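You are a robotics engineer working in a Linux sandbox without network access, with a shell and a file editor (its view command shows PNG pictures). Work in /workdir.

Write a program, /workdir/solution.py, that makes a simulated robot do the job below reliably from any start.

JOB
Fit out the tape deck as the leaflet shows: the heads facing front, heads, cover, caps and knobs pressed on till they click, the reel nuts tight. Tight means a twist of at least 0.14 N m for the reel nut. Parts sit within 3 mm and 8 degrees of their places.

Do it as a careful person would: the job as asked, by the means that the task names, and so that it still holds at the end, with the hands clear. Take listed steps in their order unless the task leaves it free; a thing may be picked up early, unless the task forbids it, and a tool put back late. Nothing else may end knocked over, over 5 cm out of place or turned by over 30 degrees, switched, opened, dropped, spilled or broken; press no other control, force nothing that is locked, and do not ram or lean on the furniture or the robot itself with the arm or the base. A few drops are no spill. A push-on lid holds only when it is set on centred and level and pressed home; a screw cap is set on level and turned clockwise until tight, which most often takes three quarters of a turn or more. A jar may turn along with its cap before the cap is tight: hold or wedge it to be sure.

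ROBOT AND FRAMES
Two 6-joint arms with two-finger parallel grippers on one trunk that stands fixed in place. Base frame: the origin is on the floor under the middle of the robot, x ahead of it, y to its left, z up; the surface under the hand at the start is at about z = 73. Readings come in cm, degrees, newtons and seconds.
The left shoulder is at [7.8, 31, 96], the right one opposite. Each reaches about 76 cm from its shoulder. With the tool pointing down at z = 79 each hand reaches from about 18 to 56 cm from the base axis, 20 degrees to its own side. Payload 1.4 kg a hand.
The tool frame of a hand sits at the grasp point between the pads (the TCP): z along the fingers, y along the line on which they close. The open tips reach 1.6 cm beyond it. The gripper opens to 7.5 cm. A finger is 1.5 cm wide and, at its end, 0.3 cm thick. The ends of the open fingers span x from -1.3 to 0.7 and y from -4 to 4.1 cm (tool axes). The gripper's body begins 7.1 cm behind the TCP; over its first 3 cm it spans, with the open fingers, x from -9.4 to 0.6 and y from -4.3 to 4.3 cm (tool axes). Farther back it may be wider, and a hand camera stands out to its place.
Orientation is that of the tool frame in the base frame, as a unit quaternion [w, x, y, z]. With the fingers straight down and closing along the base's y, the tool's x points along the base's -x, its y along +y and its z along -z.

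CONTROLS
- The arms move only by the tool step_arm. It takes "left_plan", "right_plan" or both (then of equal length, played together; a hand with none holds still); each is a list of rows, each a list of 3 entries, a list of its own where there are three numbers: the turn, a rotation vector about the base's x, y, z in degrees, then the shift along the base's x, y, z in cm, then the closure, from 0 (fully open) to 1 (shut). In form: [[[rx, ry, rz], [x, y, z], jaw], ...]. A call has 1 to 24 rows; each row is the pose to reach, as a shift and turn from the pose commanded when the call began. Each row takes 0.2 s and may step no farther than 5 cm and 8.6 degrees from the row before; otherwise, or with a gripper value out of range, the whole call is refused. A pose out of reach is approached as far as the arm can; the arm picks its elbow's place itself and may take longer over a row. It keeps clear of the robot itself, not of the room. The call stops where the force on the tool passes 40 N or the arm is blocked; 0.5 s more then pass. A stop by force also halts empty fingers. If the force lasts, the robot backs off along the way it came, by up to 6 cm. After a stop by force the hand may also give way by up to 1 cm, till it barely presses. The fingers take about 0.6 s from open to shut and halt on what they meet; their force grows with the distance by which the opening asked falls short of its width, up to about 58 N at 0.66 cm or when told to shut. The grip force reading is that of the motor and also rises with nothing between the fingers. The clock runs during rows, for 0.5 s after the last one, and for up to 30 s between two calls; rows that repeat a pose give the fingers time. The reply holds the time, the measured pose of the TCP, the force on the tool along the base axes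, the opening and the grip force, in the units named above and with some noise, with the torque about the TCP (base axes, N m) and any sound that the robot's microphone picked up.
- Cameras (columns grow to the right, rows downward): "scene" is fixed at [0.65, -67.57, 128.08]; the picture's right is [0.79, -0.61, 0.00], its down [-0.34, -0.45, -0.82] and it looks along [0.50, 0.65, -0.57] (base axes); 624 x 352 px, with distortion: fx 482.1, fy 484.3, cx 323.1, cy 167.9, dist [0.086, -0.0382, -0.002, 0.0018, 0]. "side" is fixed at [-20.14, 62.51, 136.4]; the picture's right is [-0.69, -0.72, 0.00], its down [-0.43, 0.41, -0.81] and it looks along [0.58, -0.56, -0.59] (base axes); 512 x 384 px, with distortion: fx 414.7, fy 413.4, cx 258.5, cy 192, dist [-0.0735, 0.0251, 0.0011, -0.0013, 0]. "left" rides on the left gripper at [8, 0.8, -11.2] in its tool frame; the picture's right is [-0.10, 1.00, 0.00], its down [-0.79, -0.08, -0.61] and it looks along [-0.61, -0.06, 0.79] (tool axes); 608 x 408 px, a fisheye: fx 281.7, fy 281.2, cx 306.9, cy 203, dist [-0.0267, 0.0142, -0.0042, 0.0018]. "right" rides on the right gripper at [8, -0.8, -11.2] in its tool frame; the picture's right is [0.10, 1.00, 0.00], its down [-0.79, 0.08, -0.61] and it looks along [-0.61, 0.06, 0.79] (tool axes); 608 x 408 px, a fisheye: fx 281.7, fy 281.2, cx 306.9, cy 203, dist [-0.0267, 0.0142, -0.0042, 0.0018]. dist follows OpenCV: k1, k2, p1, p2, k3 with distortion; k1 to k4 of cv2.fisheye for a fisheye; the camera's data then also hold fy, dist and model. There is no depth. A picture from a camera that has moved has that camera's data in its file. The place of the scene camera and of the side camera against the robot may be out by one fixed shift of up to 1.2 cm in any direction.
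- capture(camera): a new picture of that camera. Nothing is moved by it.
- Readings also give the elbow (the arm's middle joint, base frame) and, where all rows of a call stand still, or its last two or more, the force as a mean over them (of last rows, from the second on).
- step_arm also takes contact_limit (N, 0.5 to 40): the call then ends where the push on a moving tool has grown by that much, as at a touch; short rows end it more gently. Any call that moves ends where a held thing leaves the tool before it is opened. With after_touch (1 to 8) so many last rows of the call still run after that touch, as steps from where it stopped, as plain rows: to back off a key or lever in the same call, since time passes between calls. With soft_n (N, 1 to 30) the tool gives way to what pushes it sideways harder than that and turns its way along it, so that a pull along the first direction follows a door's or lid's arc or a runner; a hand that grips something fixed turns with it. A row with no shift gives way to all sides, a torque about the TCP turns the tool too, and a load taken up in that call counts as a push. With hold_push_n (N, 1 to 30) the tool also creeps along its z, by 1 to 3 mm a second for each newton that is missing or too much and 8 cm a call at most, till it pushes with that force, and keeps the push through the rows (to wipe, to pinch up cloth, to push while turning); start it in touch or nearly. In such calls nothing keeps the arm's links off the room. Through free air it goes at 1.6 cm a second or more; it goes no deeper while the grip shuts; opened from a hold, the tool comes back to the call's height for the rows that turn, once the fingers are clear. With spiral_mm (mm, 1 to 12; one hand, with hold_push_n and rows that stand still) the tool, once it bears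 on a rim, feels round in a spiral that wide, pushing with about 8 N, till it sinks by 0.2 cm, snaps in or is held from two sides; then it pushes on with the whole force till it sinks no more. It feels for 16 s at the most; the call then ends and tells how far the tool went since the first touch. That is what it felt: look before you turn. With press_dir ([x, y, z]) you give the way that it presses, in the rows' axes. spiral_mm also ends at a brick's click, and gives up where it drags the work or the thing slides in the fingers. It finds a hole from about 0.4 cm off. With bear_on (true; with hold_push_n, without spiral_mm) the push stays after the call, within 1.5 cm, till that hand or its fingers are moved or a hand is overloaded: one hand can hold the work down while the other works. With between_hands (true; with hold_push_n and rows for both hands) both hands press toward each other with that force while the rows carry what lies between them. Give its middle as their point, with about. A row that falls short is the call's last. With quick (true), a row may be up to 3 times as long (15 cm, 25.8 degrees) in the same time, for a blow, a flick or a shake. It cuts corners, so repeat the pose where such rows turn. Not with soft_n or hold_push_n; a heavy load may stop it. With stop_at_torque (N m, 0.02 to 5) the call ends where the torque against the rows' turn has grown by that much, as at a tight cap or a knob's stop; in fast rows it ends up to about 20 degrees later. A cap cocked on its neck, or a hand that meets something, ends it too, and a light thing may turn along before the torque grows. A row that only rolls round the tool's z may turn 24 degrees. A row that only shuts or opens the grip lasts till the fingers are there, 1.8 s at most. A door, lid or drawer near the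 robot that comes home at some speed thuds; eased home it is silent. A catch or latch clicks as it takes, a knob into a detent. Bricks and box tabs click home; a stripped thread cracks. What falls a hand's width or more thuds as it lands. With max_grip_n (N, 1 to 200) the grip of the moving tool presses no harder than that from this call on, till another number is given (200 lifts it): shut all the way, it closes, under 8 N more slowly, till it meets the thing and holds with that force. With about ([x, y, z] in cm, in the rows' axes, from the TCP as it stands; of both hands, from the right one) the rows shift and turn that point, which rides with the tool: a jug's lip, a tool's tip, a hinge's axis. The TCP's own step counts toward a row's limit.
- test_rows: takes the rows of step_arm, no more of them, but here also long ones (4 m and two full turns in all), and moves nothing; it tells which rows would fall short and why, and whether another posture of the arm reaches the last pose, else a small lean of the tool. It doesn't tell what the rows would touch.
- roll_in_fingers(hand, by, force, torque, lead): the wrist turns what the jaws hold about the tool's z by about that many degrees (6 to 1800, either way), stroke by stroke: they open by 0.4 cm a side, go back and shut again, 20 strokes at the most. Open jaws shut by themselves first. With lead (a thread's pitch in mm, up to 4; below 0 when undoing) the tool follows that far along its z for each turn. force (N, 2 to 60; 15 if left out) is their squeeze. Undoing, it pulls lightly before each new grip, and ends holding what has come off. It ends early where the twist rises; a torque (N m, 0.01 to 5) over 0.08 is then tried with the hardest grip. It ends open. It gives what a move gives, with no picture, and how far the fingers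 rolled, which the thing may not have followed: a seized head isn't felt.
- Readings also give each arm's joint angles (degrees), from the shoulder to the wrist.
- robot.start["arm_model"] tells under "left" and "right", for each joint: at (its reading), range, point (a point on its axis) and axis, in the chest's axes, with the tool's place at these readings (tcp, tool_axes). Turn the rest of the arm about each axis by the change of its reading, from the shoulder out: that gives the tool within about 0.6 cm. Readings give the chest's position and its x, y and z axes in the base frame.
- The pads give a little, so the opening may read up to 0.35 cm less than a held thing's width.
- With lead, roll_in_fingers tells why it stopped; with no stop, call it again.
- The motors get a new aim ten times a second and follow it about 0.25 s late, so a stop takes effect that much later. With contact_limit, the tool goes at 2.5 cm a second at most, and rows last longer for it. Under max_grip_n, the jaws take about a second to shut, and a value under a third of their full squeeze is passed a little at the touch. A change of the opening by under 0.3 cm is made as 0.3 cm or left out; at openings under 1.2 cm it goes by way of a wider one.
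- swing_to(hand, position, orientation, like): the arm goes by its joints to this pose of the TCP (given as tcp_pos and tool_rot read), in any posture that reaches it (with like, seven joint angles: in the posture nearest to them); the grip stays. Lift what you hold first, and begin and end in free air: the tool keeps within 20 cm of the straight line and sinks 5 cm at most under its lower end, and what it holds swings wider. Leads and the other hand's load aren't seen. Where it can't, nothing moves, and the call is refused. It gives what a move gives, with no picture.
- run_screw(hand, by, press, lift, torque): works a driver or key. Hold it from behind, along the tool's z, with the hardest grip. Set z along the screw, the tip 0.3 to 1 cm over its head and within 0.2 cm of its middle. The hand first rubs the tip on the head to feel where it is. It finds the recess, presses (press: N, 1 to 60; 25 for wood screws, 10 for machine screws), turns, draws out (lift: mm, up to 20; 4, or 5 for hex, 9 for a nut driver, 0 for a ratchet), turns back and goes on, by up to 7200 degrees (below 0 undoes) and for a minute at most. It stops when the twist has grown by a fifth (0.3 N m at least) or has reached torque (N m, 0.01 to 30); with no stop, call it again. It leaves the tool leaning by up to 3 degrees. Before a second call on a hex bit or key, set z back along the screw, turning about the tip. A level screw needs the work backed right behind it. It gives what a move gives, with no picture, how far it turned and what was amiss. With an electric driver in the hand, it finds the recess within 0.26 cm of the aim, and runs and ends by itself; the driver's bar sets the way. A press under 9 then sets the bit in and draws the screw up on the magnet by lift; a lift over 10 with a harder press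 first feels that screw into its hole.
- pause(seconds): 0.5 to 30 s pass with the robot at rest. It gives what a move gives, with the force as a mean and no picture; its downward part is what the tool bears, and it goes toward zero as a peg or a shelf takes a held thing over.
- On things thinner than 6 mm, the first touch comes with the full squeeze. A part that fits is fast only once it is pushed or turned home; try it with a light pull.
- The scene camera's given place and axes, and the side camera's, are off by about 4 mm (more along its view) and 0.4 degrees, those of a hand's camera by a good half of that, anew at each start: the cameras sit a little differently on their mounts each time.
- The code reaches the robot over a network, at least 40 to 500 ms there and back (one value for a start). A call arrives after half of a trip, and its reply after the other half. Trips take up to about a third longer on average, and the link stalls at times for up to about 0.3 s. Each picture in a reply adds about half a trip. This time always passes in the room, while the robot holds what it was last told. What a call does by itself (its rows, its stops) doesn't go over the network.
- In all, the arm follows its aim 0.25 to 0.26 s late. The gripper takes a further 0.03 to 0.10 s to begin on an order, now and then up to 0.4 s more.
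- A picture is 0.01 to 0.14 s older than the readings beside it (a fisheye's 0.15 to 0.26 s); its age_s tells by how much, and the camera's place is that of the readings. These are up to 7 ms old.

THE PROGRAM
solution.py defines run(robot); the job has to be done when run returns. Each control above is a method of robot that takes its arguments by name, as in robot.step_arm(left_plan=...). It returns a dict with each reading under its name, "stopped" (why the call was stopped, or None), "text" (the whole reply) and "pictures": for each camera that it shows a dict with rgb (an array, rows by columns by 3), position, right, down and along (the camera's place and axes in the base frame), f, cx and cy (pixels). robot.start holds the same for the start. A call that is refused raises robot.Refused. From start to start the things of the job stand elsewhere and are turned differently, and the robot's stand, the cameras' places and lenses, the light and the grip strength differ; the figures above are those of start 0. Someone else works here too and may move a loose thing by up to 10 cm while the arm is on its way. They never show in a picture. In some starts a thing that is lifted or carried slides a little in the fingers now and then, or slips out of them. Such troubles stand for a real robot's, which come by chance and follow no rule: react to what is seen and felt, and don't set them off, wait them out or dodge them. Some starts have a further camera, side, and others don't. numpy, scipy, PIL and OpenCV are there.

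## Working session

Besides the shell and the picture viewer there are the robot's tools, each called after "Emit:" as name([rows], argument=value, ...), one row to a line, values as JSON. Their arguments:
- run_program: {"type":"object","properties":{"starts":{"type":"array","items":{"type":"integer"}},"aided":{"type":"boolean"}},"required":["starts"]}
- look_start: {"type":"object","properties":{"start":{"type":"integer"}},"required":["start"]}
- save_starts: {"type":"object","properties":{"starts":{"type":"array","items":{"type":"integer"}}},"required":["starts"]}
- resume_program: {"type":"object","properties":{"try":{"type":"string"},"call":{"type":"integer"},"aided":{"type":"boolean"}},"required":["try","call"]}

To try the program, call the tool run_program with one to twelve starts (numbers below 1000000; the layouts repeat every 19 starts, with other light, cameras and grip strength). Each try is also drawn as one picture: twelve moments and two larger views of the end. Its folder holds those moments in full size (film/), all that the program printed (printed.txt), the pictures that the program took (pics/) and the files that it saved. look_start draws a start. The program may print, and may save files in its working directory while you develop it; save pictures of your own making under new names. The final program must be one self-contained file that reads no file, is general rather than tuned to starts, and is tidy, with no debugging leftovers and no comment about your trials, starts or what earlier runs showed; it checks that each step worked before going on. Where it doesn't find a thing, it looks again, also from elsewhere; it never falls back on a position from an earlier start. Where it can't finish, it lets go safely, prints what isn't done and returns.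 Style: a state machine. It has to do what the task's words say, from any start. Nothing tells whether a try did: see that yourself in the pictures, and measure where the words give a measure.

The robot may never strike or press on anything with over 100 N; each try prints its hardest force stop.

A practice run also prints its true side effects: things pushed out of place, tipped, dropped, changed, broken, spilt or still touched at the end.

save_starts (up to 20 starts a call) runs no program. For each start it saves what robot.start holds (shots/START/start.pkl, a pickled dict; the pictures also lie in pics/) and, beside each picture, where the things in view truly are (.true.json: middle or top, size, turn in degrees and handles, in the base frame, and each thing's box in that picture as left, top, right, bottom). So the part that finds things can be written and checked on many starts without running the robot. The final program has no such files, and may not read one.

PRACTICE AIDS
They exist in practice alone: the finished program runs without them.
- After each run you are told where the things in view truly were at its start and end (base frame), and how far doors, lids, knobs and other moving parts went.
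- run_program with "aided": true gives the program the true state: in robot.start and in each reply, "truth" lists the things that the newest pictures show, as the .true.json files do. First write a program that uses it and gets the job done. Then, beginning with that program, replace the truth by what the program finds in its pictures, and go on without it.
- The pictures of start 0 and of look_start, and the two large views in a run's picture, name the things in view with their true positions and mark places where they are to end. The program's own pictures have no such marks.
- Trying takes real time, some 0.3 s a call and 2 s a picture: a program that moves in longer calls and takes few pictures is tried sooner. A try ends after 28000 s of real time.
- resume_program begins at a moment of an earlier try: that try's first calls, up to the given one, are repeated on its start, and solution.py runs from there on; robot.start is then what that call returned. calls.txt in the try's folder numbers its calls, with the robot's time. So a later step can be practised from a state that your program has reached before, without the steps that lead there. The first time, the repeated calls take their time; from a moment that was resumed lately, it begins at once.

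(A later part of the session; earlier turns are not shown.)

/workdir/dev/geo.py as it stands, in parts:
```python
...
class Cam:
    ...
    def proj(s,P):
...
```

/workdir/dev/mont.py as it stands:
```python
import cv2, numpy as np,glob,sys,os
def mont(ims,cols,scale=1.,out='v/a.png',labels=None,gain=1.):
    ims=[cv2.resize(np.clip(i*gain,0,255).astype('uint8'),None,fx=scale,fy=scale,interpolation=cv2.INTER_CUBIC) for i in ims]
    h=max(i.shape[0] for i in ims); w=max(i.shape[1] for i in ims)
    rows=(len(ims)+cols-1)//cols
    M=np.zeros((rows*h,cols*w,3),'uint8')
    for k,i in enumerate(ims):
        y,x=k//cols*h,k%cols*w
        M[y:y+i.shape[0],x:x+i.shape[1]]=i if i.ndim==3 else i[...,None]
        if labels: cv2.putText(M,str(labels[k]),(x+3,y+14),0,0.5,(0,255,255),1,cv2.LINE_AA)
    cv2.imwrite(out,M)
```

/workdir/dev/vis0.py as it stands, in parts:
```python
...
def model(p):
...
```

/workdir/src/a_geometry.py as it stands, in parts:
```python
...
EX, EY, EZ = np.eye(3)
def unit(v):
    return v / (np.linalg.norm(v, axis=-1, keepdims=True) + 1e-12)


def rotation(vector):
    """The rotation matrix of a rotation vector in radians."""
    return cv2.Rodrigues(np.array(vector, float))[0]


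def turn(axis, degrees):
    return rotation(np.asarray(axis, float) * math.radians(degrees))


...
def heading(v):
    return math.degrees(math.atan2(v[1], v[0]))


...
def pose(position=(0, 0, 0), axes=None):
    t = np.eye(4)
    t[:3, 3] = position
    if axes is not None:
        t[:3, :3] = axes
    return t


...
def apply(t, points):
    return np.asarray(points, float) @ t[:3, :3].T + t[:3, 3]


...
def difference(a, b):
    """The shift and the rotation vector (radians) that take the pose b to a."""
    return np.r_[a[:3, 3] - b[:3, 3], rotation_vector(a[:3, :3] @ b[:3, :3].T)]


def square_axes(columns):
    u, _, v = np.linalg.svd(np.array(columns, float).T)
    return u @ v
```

View /workdir/v/a.png

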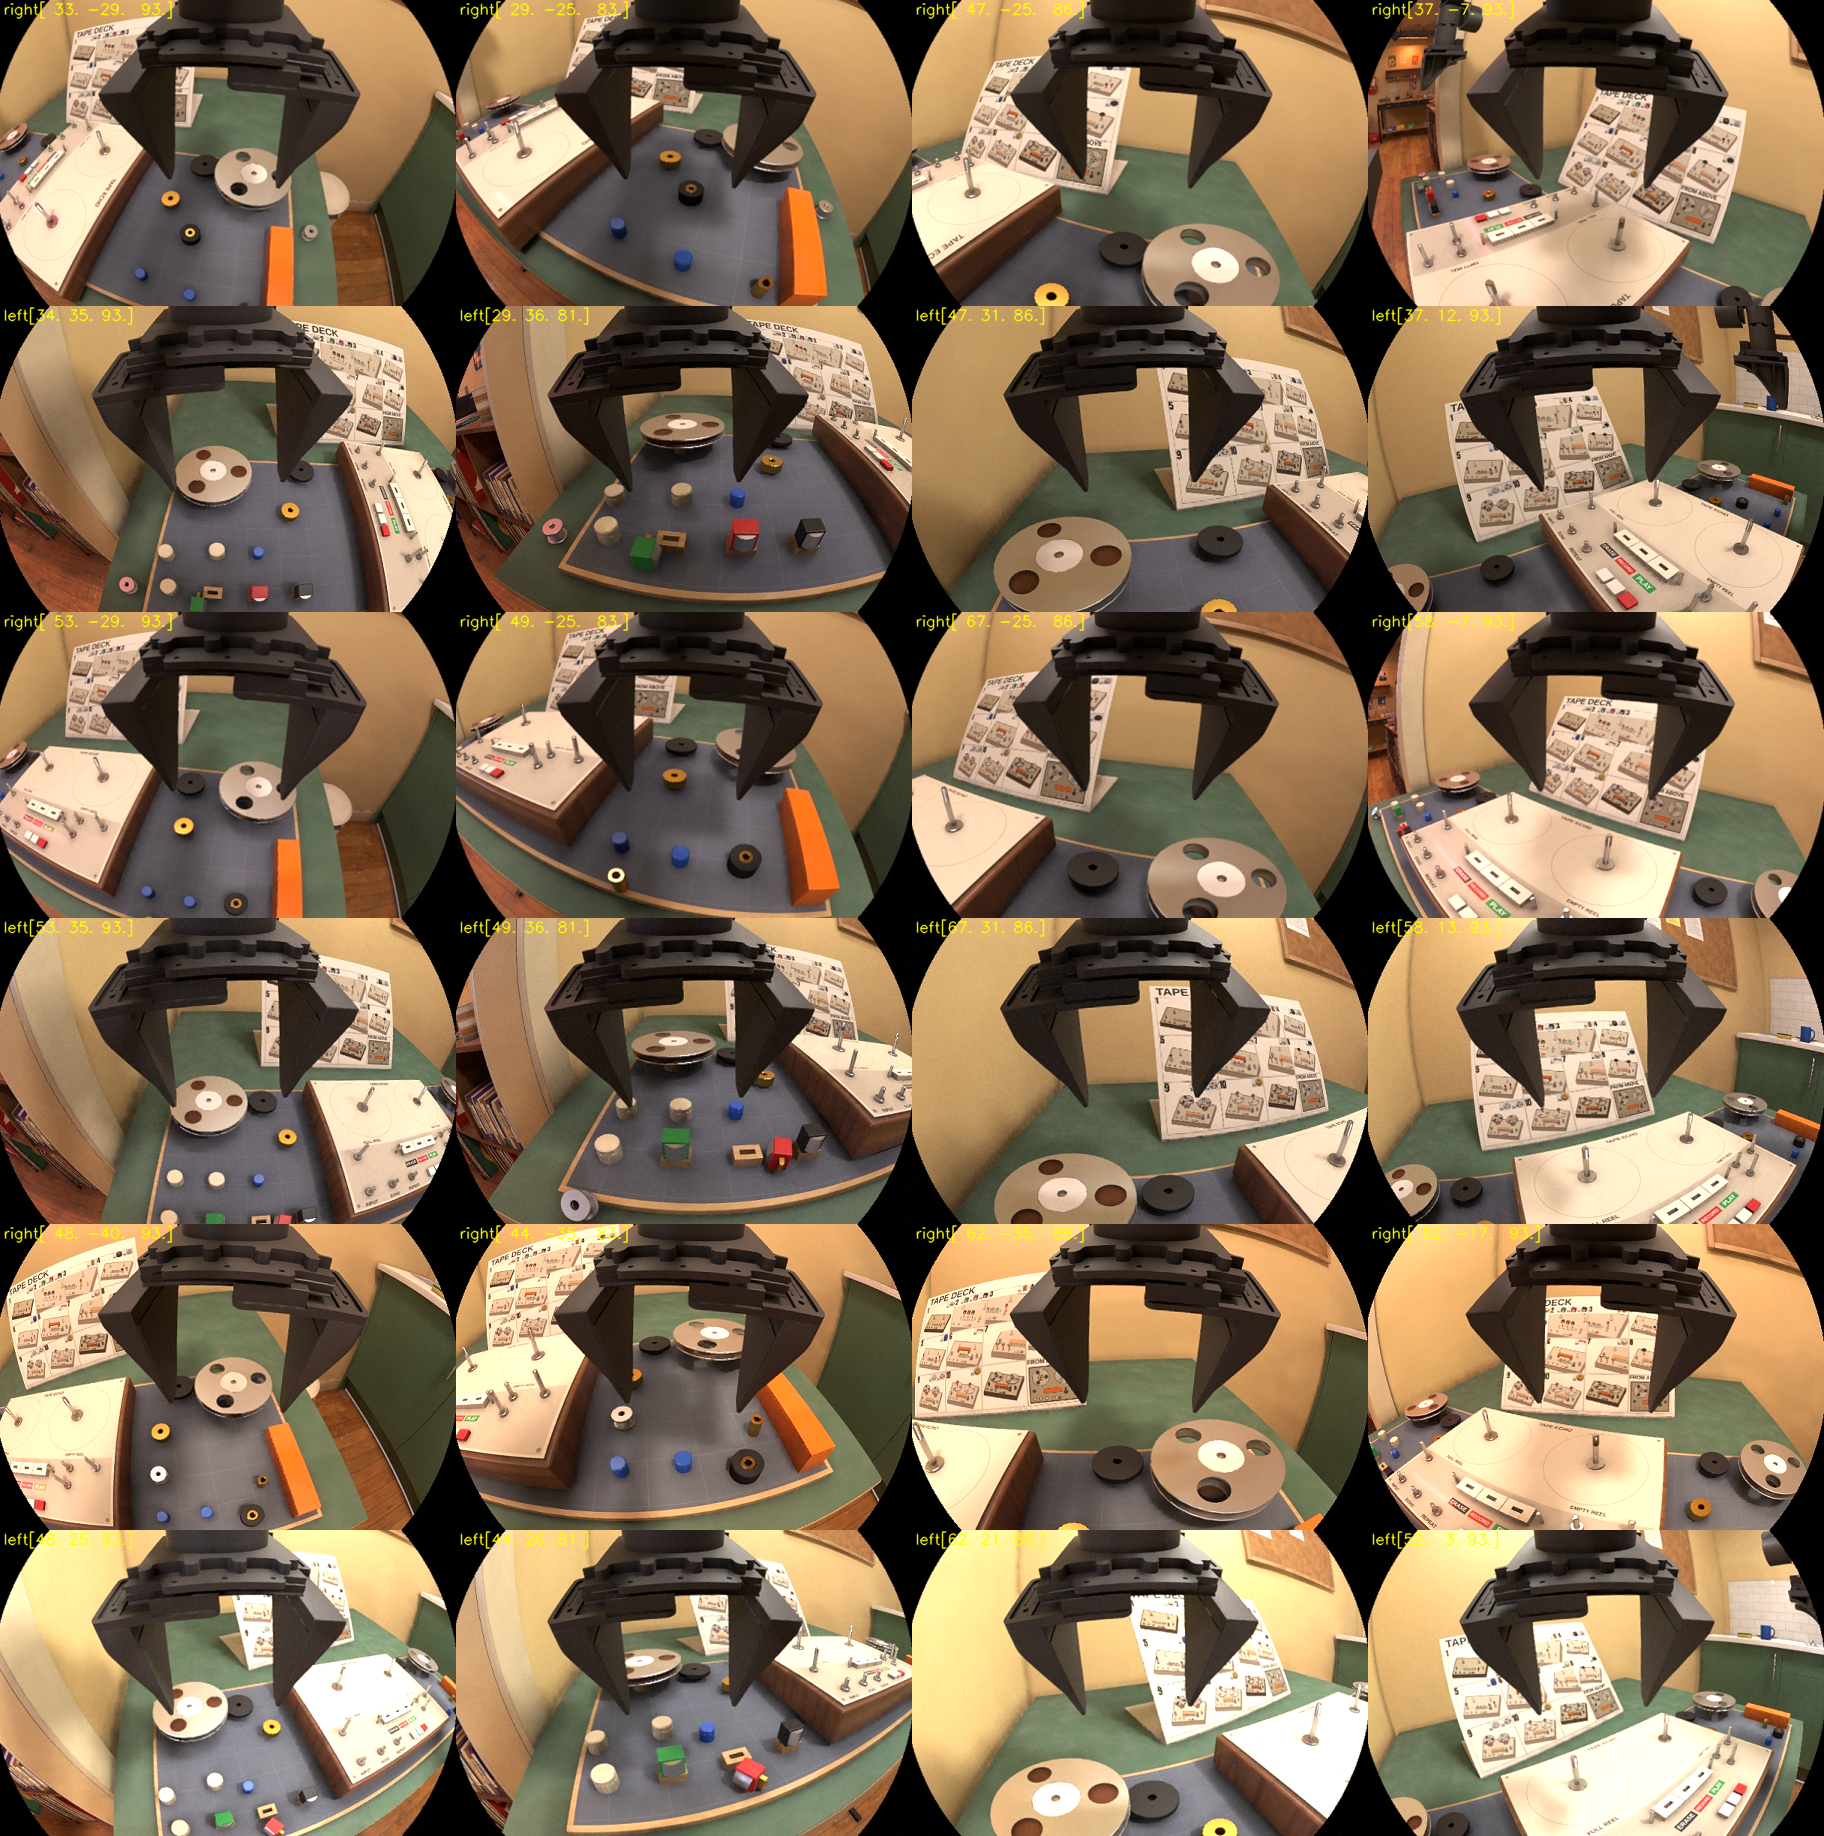

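```bash
cd /workdir; head -c 900 runs/008_start0/calls.txt; cat > src/c_kinematics.py <<'E'


# ---------------------------------------------------------------------------------------------- kinematics

JOINTS = [0, 1, 3, 4, 5, 6]  # the readings hold a seventh, fixed joint
LINK_MASSES = np.array([1.2, 1.0, 0.4, 0.35, 0.8])  # kg; rough, they only shape the sag


def turns(axis, angles):
    """Rotation matrices about one axis, for an array of angles in radians."""
    return Rotation.from_rotvec(np.outer(angles, axis)).as_matrix()


def signed_angles(a, b, axis):
    """The angles (radians) about an axis that take the directions a to b."""
    return np.arctan2(np.cross(a, b) @ axis, np.sum(a * b, axis=-1) - (a @ axis) * (b @ axis))


class Kinematics:
    """The arm as its motors know it. Joint angles are in radians."""

    def __init__(self, model, chest):
        self.rest = np.radians(np.array(model['at'])[JOINTS])
        self.limits = np.radians(np.array(model['range'])[JOINTS])
        self.points = apply(chest, np.array(model['point'])[JOINTS])
        self.axes = unit(np.array(model['axis'])[JOINTS] @ chest[:3, :3].T)
        self.tool = chest @ pose(model['tcp'], square_axes(model['tool_axes']))
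        self.wrist = self.points[5] + self.axes[5] * ((self.points[4] - self.points[5]) @ self.axes[5])

    def forward(self, q):
        """The tool's pose, and a point on and the direction of each joint's axis."""
        t, points, axes = np.eye(4), [], []
        for point, axis, angle in zip(self.points, self.axes, q - self.rest):
            points.append(apply(t, point))
            axes.append(t[:3, :3] @ axis)
            r = rotation(axis * angle)
            t = t @ pose(point - r @ point, r)
        return t @ self.tool, np.array(points), np.array(axes)

    def solve(self, poses):
        """Joint angles for an array of tool poses, and how many degrees each lies inside the arm's limits."""
        poses = np.reshape(poses, (-1, 4, 4))
        (up, pitch, _, _, yaw, roll), (base, shoulder, elbow, forearm_end, _, _) = self.axes, self.points
        change = poses[:, :3, :3] @ self.tool[:3, :3].T
        wrist = poses[:, :3, 3] + change @ (self.wrist - self.tool[:3, 3])
        q1 = signed_angles(self.wrist - base, wrist - base, up)
        back = turns(up, -q1)
        wrist, change = base + np.einsum('nij,nj->ni', back, wrist - base), back @ change
        pointing = change @ roll
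        q5 = (np.arcsin(np.clip(pointing @ pitch, -1, 1)) - np.arcsin(roll @ pitch)) * np.sign(np.cross(yaw, roll) @ pitch)
        yawed = turns(yaw, q5)
        lean = signed_angles(yawed @ roll, pointing, pitch)
        leaned = turns(pitch, lean)
        q6 = signed_angles(yaw, np.einsum('nji,nj->ni', leaned @ yawed, change @ yaw), roll)
        span = wrist - leaned @ (self.wrist - forearm_end) - shoulder
        upper, fore = elbow - shoulder, forearm_end - elbow
        bend = (np.sum(span ** 2, axis=1) - upper @ upper - fore @ fore) / (2 * np.linalg.norm(upper) * np.linalg.norm(fore))
        bend_at_rest = signed_angles(upper, fore, pitch)
        q3 = np.sign(bend_at_rest) * np.arccos(np.clip(bend, -1, 1)) - bend_at_rest
        q2 = signed_angles(upper + turns(pitch, q3) @ fore, span, pitch)
        q = self.rest + np.c_[q1, q2, q3, lean - q2 - q3, q5, q6]
        q[:, 3:] = (q[:, 3:] - self.limits[3:].mean(1) + np.pi) % (2 * np.pi) - np.pi + self.limits[3:].mean(1)
        room = np.degrees(np.minimum(q - self.limits[:, 0], self.limits[:, 1] - q))
        room[:, 2] = (room[:, 2] - 15) / 2 - 100 * np.maximum(bend - 1, 0)
        return q, room.min(1)

    def gravity(self, tool, points, axes):
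        """The torque (N m) of the arm's weight about each joint."""
        centres = np.array([points[1:3].mean(0), points[2:4].mean(0), points[3:5].mean(0), points[5],
                            apply(tool, (-3.5, 0, -10))])
        moments = np.cross(centres[None] - points[:, None], -EZ) * LINK_MASSES[:, None] * 0.0981
        return np.einsum('jkc,jc,jk->j', moments, axes, np.triu(np.ones((6, 6)))[:, 1:])
E
cat > dev/lib.py <<'E'
import sys,glob,pickle,os,time,json
def load(ns,upto=None):
    for f in sorted(glob.glob('/workdir/src/[a-z]_*.py')):
        if upto and os.path.basename(f)[0]>upto: break
        exec(compile(open(f).read(),f,'exec'),ns)
E
python - <<'E'
import sys; sys.path.insert(0,'dev')
from lib import *; load(globals())
np.set_printoptions(suppress=True,precision=3,linewidth=200)
for s in (0,5,12):
  d=pickle.load(open(f'shots/{s}/start.pkl','rb'))
  for side in ('left','right'):
    K=Kinematics(d['arm_model'][side],pose(d['chest position'],square_axes(d['chest axes'])))
    rng=np.random.default_rng(0)
    Q=rng.uniform(np.radians([-80,-20,20,-80,20,-110]),np.radians([80,80,110,80,160,110]),(200,6))
    T=np.array([K.forward(q)[0] for q in Q]); q,m=K.solve(T)
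    e=np.degrees(abs(q-Q).max(1)); print(s,side,d['chest position'],np.percentile(e,[50,90,100]),np.percentile([np.linalg.norm(difference(K.forward(a)[0],t)[:3]) for a,t in zip(q,T)],[50,90,100]),K.gravity(*K.forward(K.rest)),d[side+'_tcp_pos'])
E
```

```text
1 2.5 s step_arm
2 2.8 s capture
3 4.3 s step_arm
4 4.6 s capture
5 8.0 s step_arm
6 8.2 s capture
7 11.4 s step_arm
8 11.6 s capture
9 13.2 s step_arm
10 13.4 s capture
11 15.2 s step_arm
12 15.5 s capture
13 17.8 s step_arm
14 18.1 s capture
15 20.8 s step_arm
16 21.1 s capture
17 22.2 s step_arm
18 23.2 s step_arm
19 23.4 s capture
20 24.6 s step_arm
21 25.5 s step_arm
22 25.8 s capture
23 26.9 s step_arm
24 27.9 s step_arm
25 28.1 s capture
26 29.3 s step_arm
27 30.2 s step_arm
28 31.2 s step_arm
29 32.2 s step_arm
30 33.2 s step_arm
31 34.3 s step_arm
32 35.2 s step_arm
33 36.2 s step_arm
34 38.2 s step_arm
35 38.5 s capture
36 40.8 s step_arm
37 41.1 s capture
38 44.0 s step_arm
39 44.3 s capture
40 47.2 s step_arm
41 47.4 s capture
42 49.1 s step_arm
43 49.4 s capture
44 51.8 s step_arm
45 52.1 s capture
46 54.4 s step_arm
47 54.7 s capture
48 57.2 s step_arm
49 57.4 s capture
50 0 left [-0.0, 0.01, 95.99] [  0.003   0.011 180.057] [0.002 0.003 0.004] [ 0.     5.743  5.094  0.023 -0.038  0.001] [27.42, 44.13, 97.59]
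0 right [-0.0, 0.01, 95.99] [  0.004   0.016 180.137] [0.002 0.005 0.005] [ 0.     6.214  4.99   0.02   0.035 -0.   ] [29.12, -16.28, 103.1]
5 left [-0.0, -0.02, 96.0] [  0.003   0.01  180.047] [0.001 0.002 0.003] [ 0.     5.896  5.074  0.002 -0.027  0.   ] [29.66, 39.92, 97.41]
5 right [-0.0, -0.02, 96.0] [  0.018   0.052 180.117] [0.006 0.01  0.013] [ 0.     5.363  5.083  0.011  0.013 -0.   ] [29.54, -26.24, 97.72]
12 left [-0.0, -0.01, 96.01] [  0.003   0.009 180.014] [0.001 0.001 0.002] [ 0.     5.944  5.066  0.005 -0.026  0.001] [30.1, 39.1, 99.88]
12 right [-0.0, -0.01, 96.01] [  0.007   0.021 180.064] [0.003 0.005 0.006] [ 0.     5.767  5.083  0.011  0.014 -0.   ] [30.66, -24.92, 97.82]
```

```bash
cd /workdir; cat > dev/fing.py <<'E'
import sys; sys.path.insert(0,'dev')
from vis0 import *
from mont import *
out=pickle.load(open('dev/km2.pkl','rb')); st,log=pickle.load(open('runs/008_start0/log.pkl','rb'))
ims=[]
for side,dm in (('right',[-.2,.02,.07,0,.03,.06]),('left',[-.05,-.05,-.01,-.27,.06,.13])):
    mount=out[side][1]@pose(dm[:3],rotation(np.radians(dm[3:])))
    P=[p for s,t,o,p in log if s==side and t!='servo']
    S=np.array([p['rgb'] for p in P],np.float32)
    m=np.sqrt(S.mean(0)/255)*255*1.2
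    cv2.imwrite(f'v/mean_{side}.png',m[...,::-1])
    c=Cam(P[0]); c.p=mount[:3,3]; c.R=mount[:3,:3]
    for y in (-3.75,3.75):
        xs=np.arange(-10,3,1/35); zs=np.arange(-9,3,1/35)
        G=np.stack(np.broadcast_arrays(xs[None,:],y,zs[:,None]),-1)
        uv=c.proj(G).astype('f4'); im=np.clip(cv2.remap(m,uv[...,0],uv[...,1],cv2.INTER_CUBIC)[...,::-1],0,255).astype('uint8').copy()
        for k in range(13): im[::3,k*35]=(0,255,255) if k==10 else (0,160,0)
        for k in range(12): im[k*35,::3]=(0,255,255) if k==9 else (0,160,0)
        ims.append(im)
    if side=='right': big=cv2.resize(m[::-1,::-1,::-1][:280,100:500],None,fx=2.2,fy=2.2,interpolation=cv2.INTER_CUBIC)
mont(ims,4,1,'v/a.png'); cv2.imwrite('v/b.png',big)
E
python dev/fing.py; python - <<'E'
import sys; sys.path.insert(0,'/workdir/dev')
from mont import *
ims=[cv2.imread(f'/workdir/shots/{s}/pics/000_scene.png')[y:y+160,x:x+200] for s,x,y in ((3,160,0),(7,230,0),(9,150,0),(15,240,0),(17,100,30),(13,190,10))]
mont(ims,3,3,'/workdir/v/c.png',None,2)
E
```

```text
[ WARN:0@0.733] global loadsave.cpp:1063 imwrite_ Unsupported depth image for selected encoder is fallbacked to CV_8U.
```

View /workdir/v/a.png

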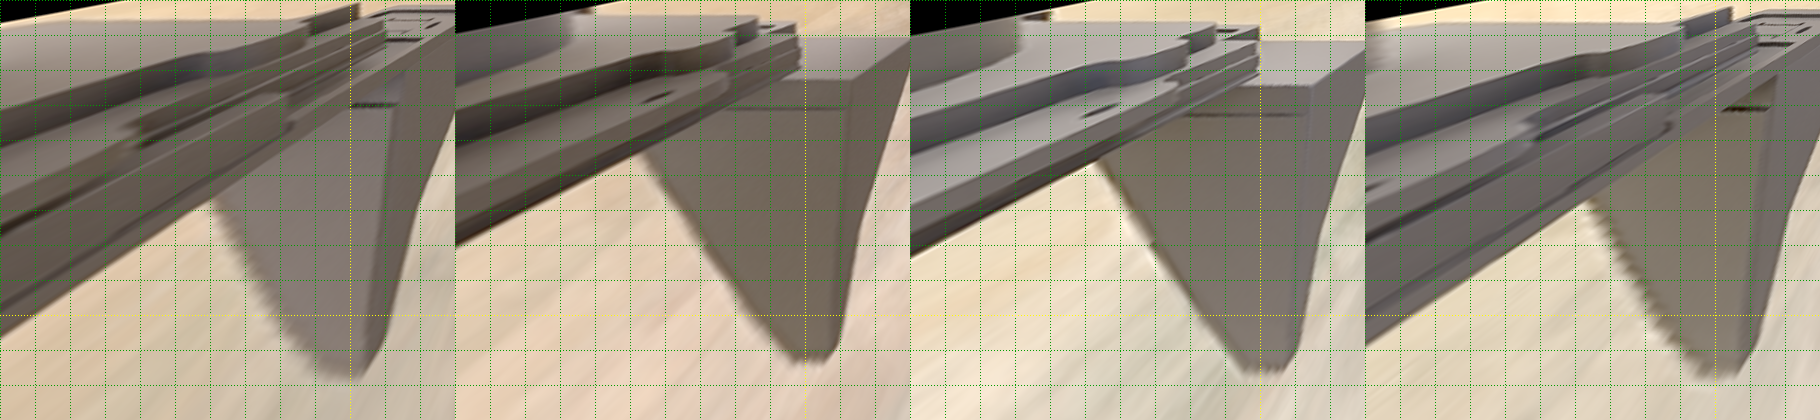

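View /workdir/v/b.png

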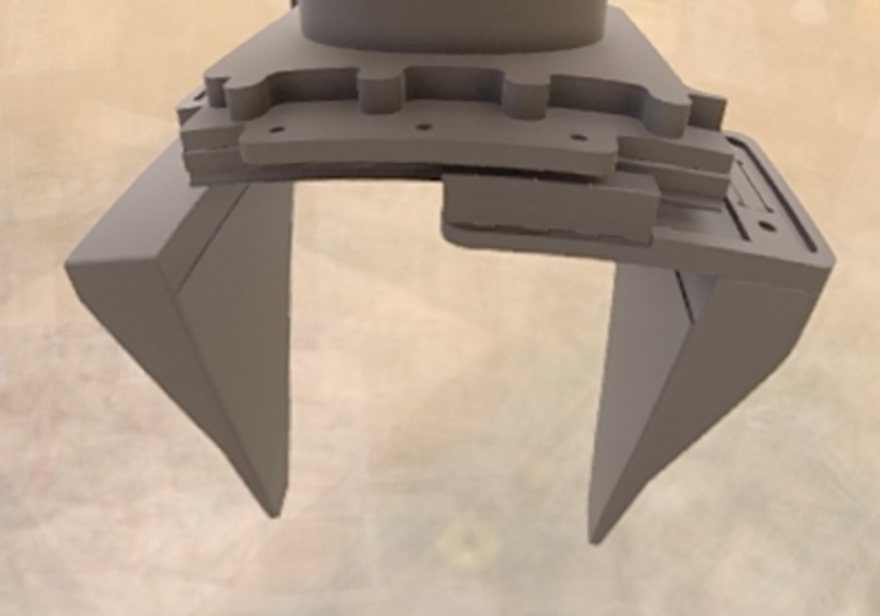

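View /workdir/v/c.png

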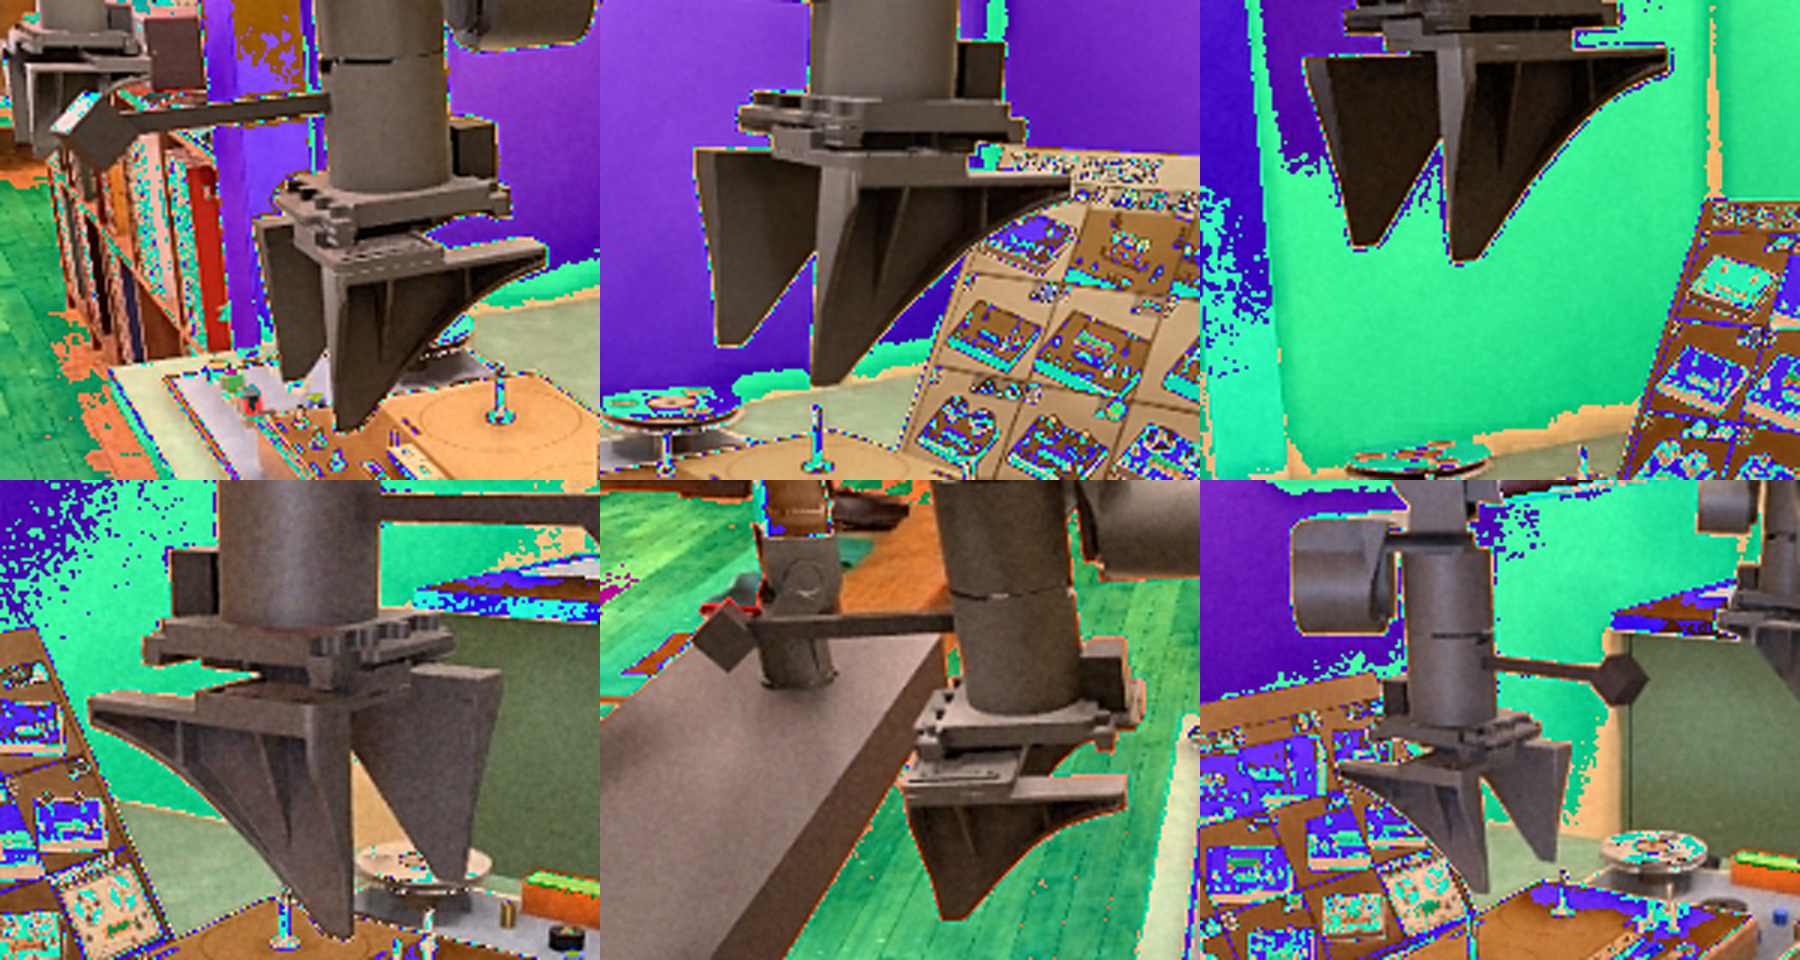

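```bash
cd /workdir; sed -i 's/np.clip(i\*gain,0,255)/np.clip(i*float(gain),0,255)/' dev/mont.py; cat > dev/zoom.py <<'E'
import sys; sys.path.insert(0,'/workdir/dev')
from vis0 import *
from mont import *
def allviews():
    out=pickle.load(open('dev/km2.pkl','rb')); st,log=pickle.load(open('runs/008_start0/log.pkl','rb')); VS=[]
    for side in out:
        for d,p in zip(out[side][2],[p for s,t,o,p in log if s==side and t!='servo']):
            if d['tag']=='' and d['n']>120 and d['n']>.6*d['N']: VS.append((side,p,d['T']))
    for n,(T,T0,H) in pickle.load(open('dev/ba2.pkl','rb'))[1].items():
        f=n if '/' in n else 'runs/005_start0/pics/'+n
        d=json.load(open(f+'.json')); d['rgb']=cv2.imread(f+'.png')[...,::-1].copy(); VS.append(('left' if 'left' in n else 'right',d,T))
    return VS
def crop(p,T,c,half,px=220):
    cam=Cam(p); cam.p=T[:3,3]; cam.R=T[:3,:3]; d=unit(c-cam.p); r=unit(np.cross(d,EZ)); dn=np.cross(d,r)
    g=np.linspace(-half,half,px); uv=cam.proj(c+g[None,:,None]*r+g[:,None,None]*dn).astype('f4')
    im=cv2.remap(p['rgb'],uv[...,0],uv[...,1],cv2.INTER_CUBIC)[...,::-1]
    im=((im/255.)**.75*255).astype('uint8').copy()
    for k in range(-int(half),int(half)+1):
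        u=int((k+half)/2/half*(px-1)); im[-5:,u]=(0,255,255); im[u,:5]=(0,255,255)
    return im,'d%.0f e%.0f h%.0f'%(np.linalg.norm(c-cam.p),-np.degrees(np.arcsin(d[2])),heading(d))
if __name__=='__main__':
    VS=allviews(); pickle.dump(VS,open('dev/views0.pkl','wb'))
    D=pose((44.4,7.7,78.9),turn(EZ,-90))
    items=[([54.4,31.2,74.7],3.3),([45.9,-20.8,74.7],3.3),([47.4,35.3,74.7],2),([53.2,-15.5,74.7],2),([38.7,-16.6,75],2),([46.9,30.5,74.7],2),([39.9,35.7,74.7],2),([39.9,41.5,74.7],2)]
    ims=[];lab=[]
    for c,h in items:
        c=np.array(c); L=[]
        for side,p,T in VS:
            cam=Cam(p); cam.p=T[:3,3]; cam.R=T[:3,:3]; u=cam.proj(c)
            if np.hypot(u[0]-304,u[1]-204)<280 and 10<u[1]<395 and (u[1]<150 or abs(u[0]-304)>170 or (abs(u[0]-304)<50 and u[1]<290)): L.append((np.linalg.norm(c-cam.p),p,T))
        L.sort(key=lambda x:x[0])
        for _,p,T in (L+L)[:8]:
            a,b=crop(p,T,c,h); ims.append(a); lab.append(b)
    mont(ims,8,1,'v/a.png',lab)
E
python dev/zoom.py
```

```text
(no output)
```

View /workdir/v/a.png

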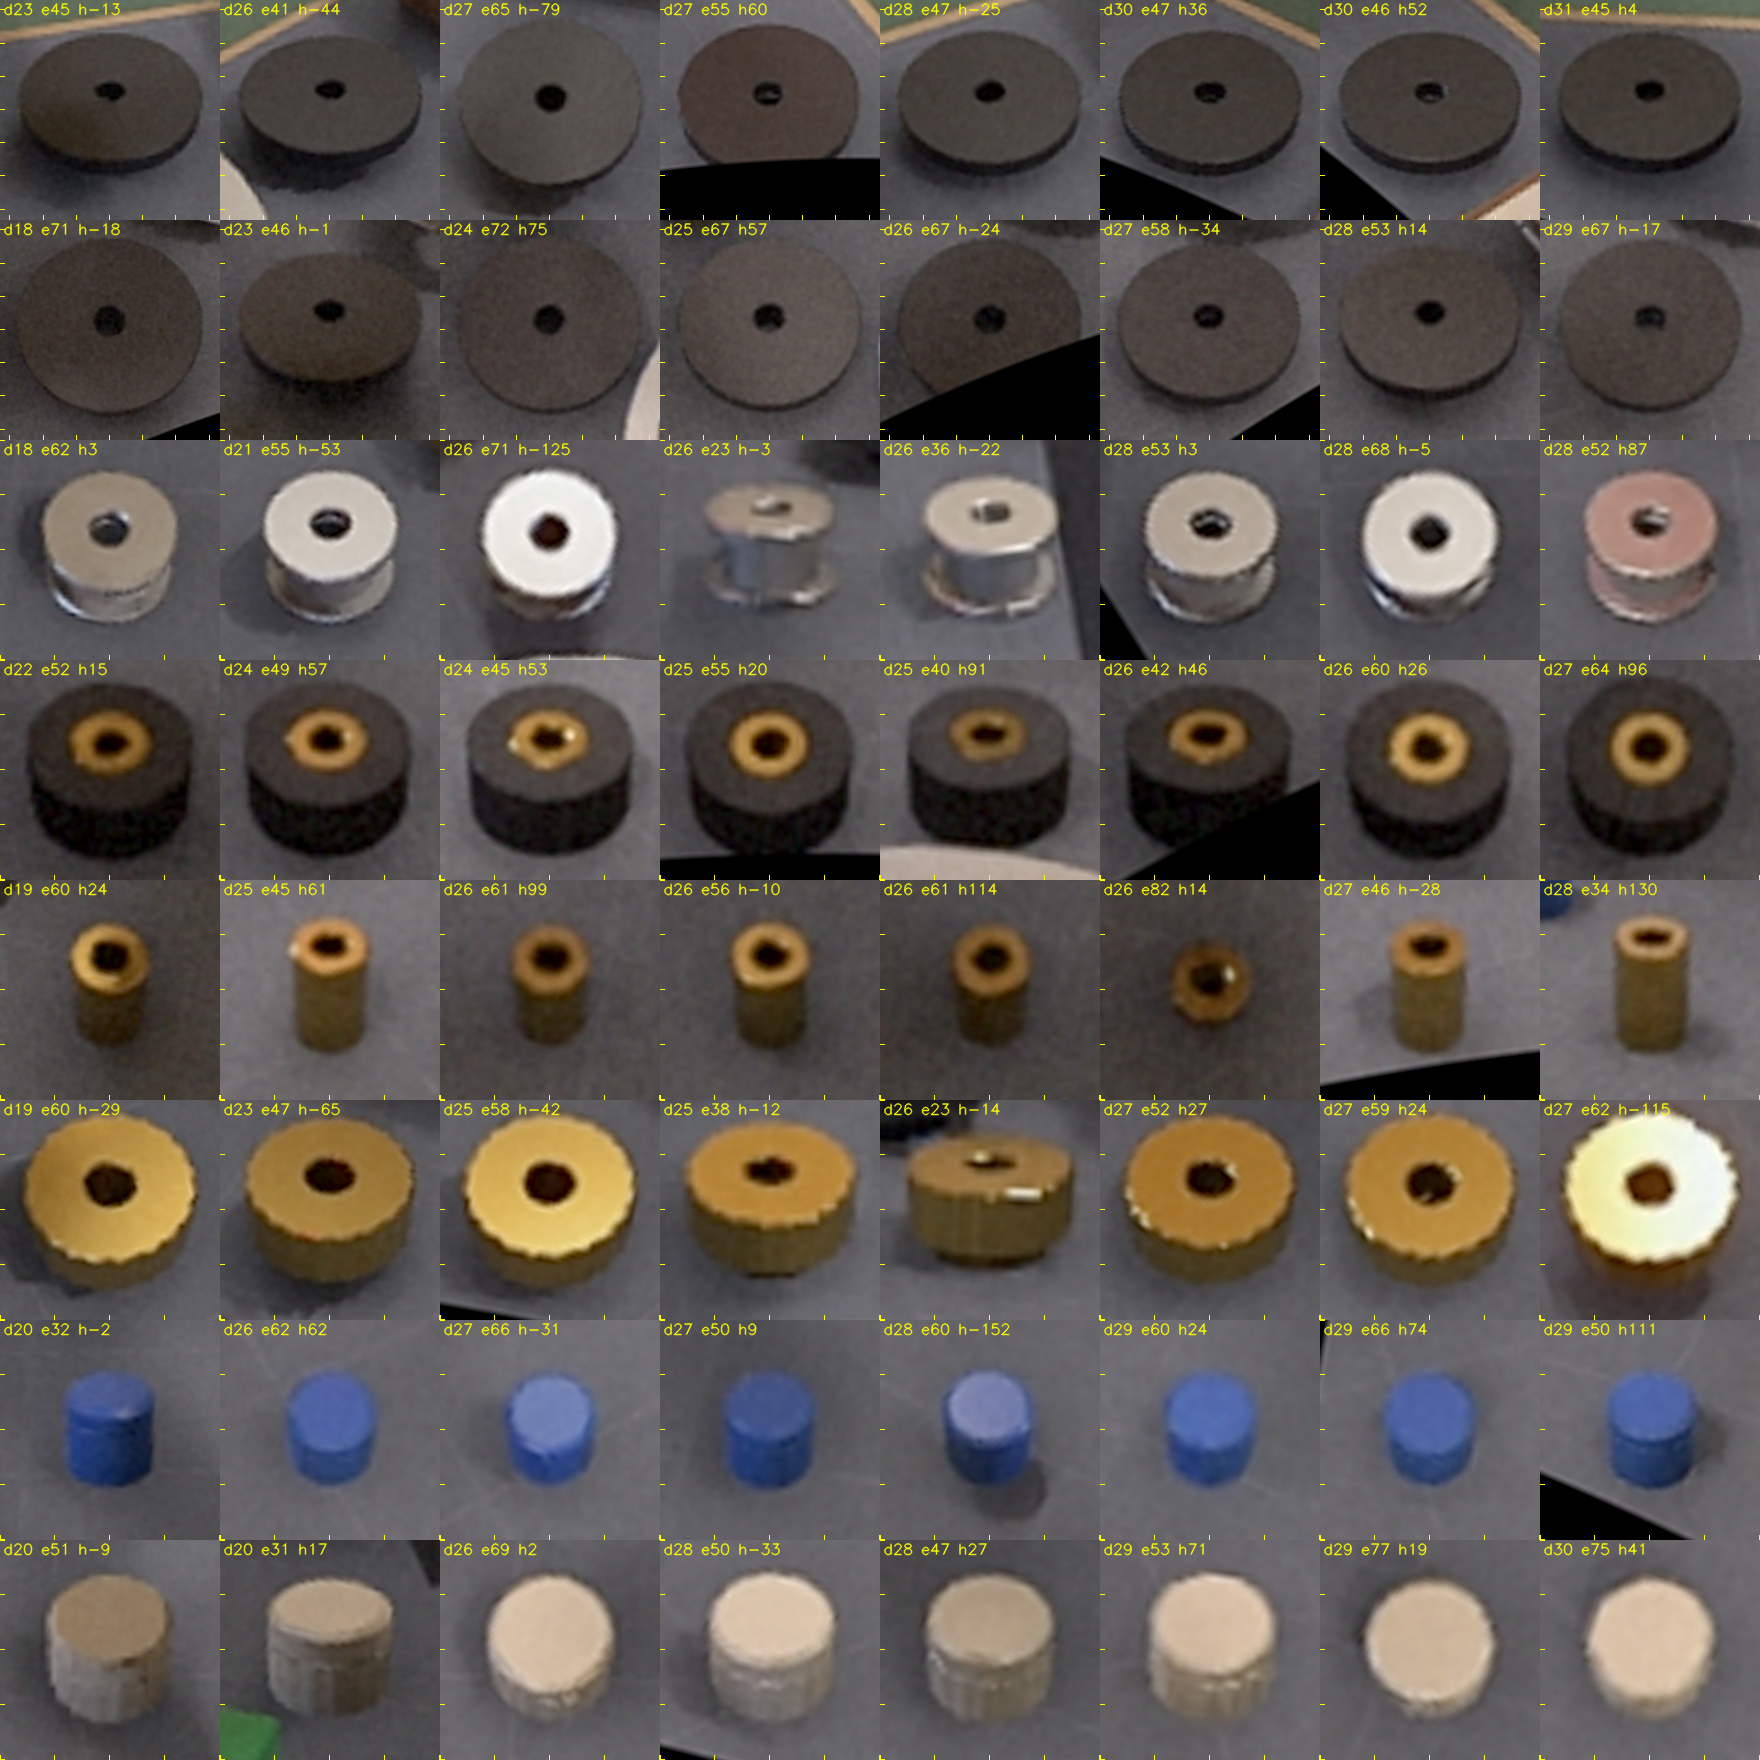

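```bash
cd /workdir; cat > dev/zoom2.py <<'E'
from zoom import *
VS=pickle.load(open('dev/views0.pkl','rb'))
D=pose((44.4,7.7,78.9),turn(EZ,-90))
items=[([8.5,5,2.4],3),([-14,-4.5,1.8],3),([9.2,-5.9,1.6],3),([-9.2,-10,1],2),([4.5,-5.2,.8],3),([-29,-10.5,-3.8],3),([-20.5,-10.5,-3.8],3),([35.5,8,-2],7),([39,-7,-3.5],7)]
ims=[];lab=[]
for c,h in items:
    c=apply(D,c); L=[]
    for side,p,T in VS:
        cam=Cam(p); cam.p=T[:3,3]; cam.R=T[:3,:3]; u=cam.proj(c)
        if np.hypot(u[0]-304,u[1]-204)<280 and 10<u[1]<395 and (u[1]<150 or abs(u[0]-304)>170 or (abs(u[0]-304)<50 and u[1]<290)): d=c-cam.p; L.append((np.linalg.norm(d)/np.hypot(*unit(d)[:2]),p,T))
    L.sort(key=lambda x:x[0])
    for _,p,T in (L*7)[:7]:
        a,b=crop(p,T,c,h,240); ims.append(a); lab.append(b)
mont(ims[:35],7,1,'v/a.png',lab);mont(ims[35:],7,1,'v/b.png',lab[35:])
E
python dev/zoom2.py
```

```text
(no output)
```

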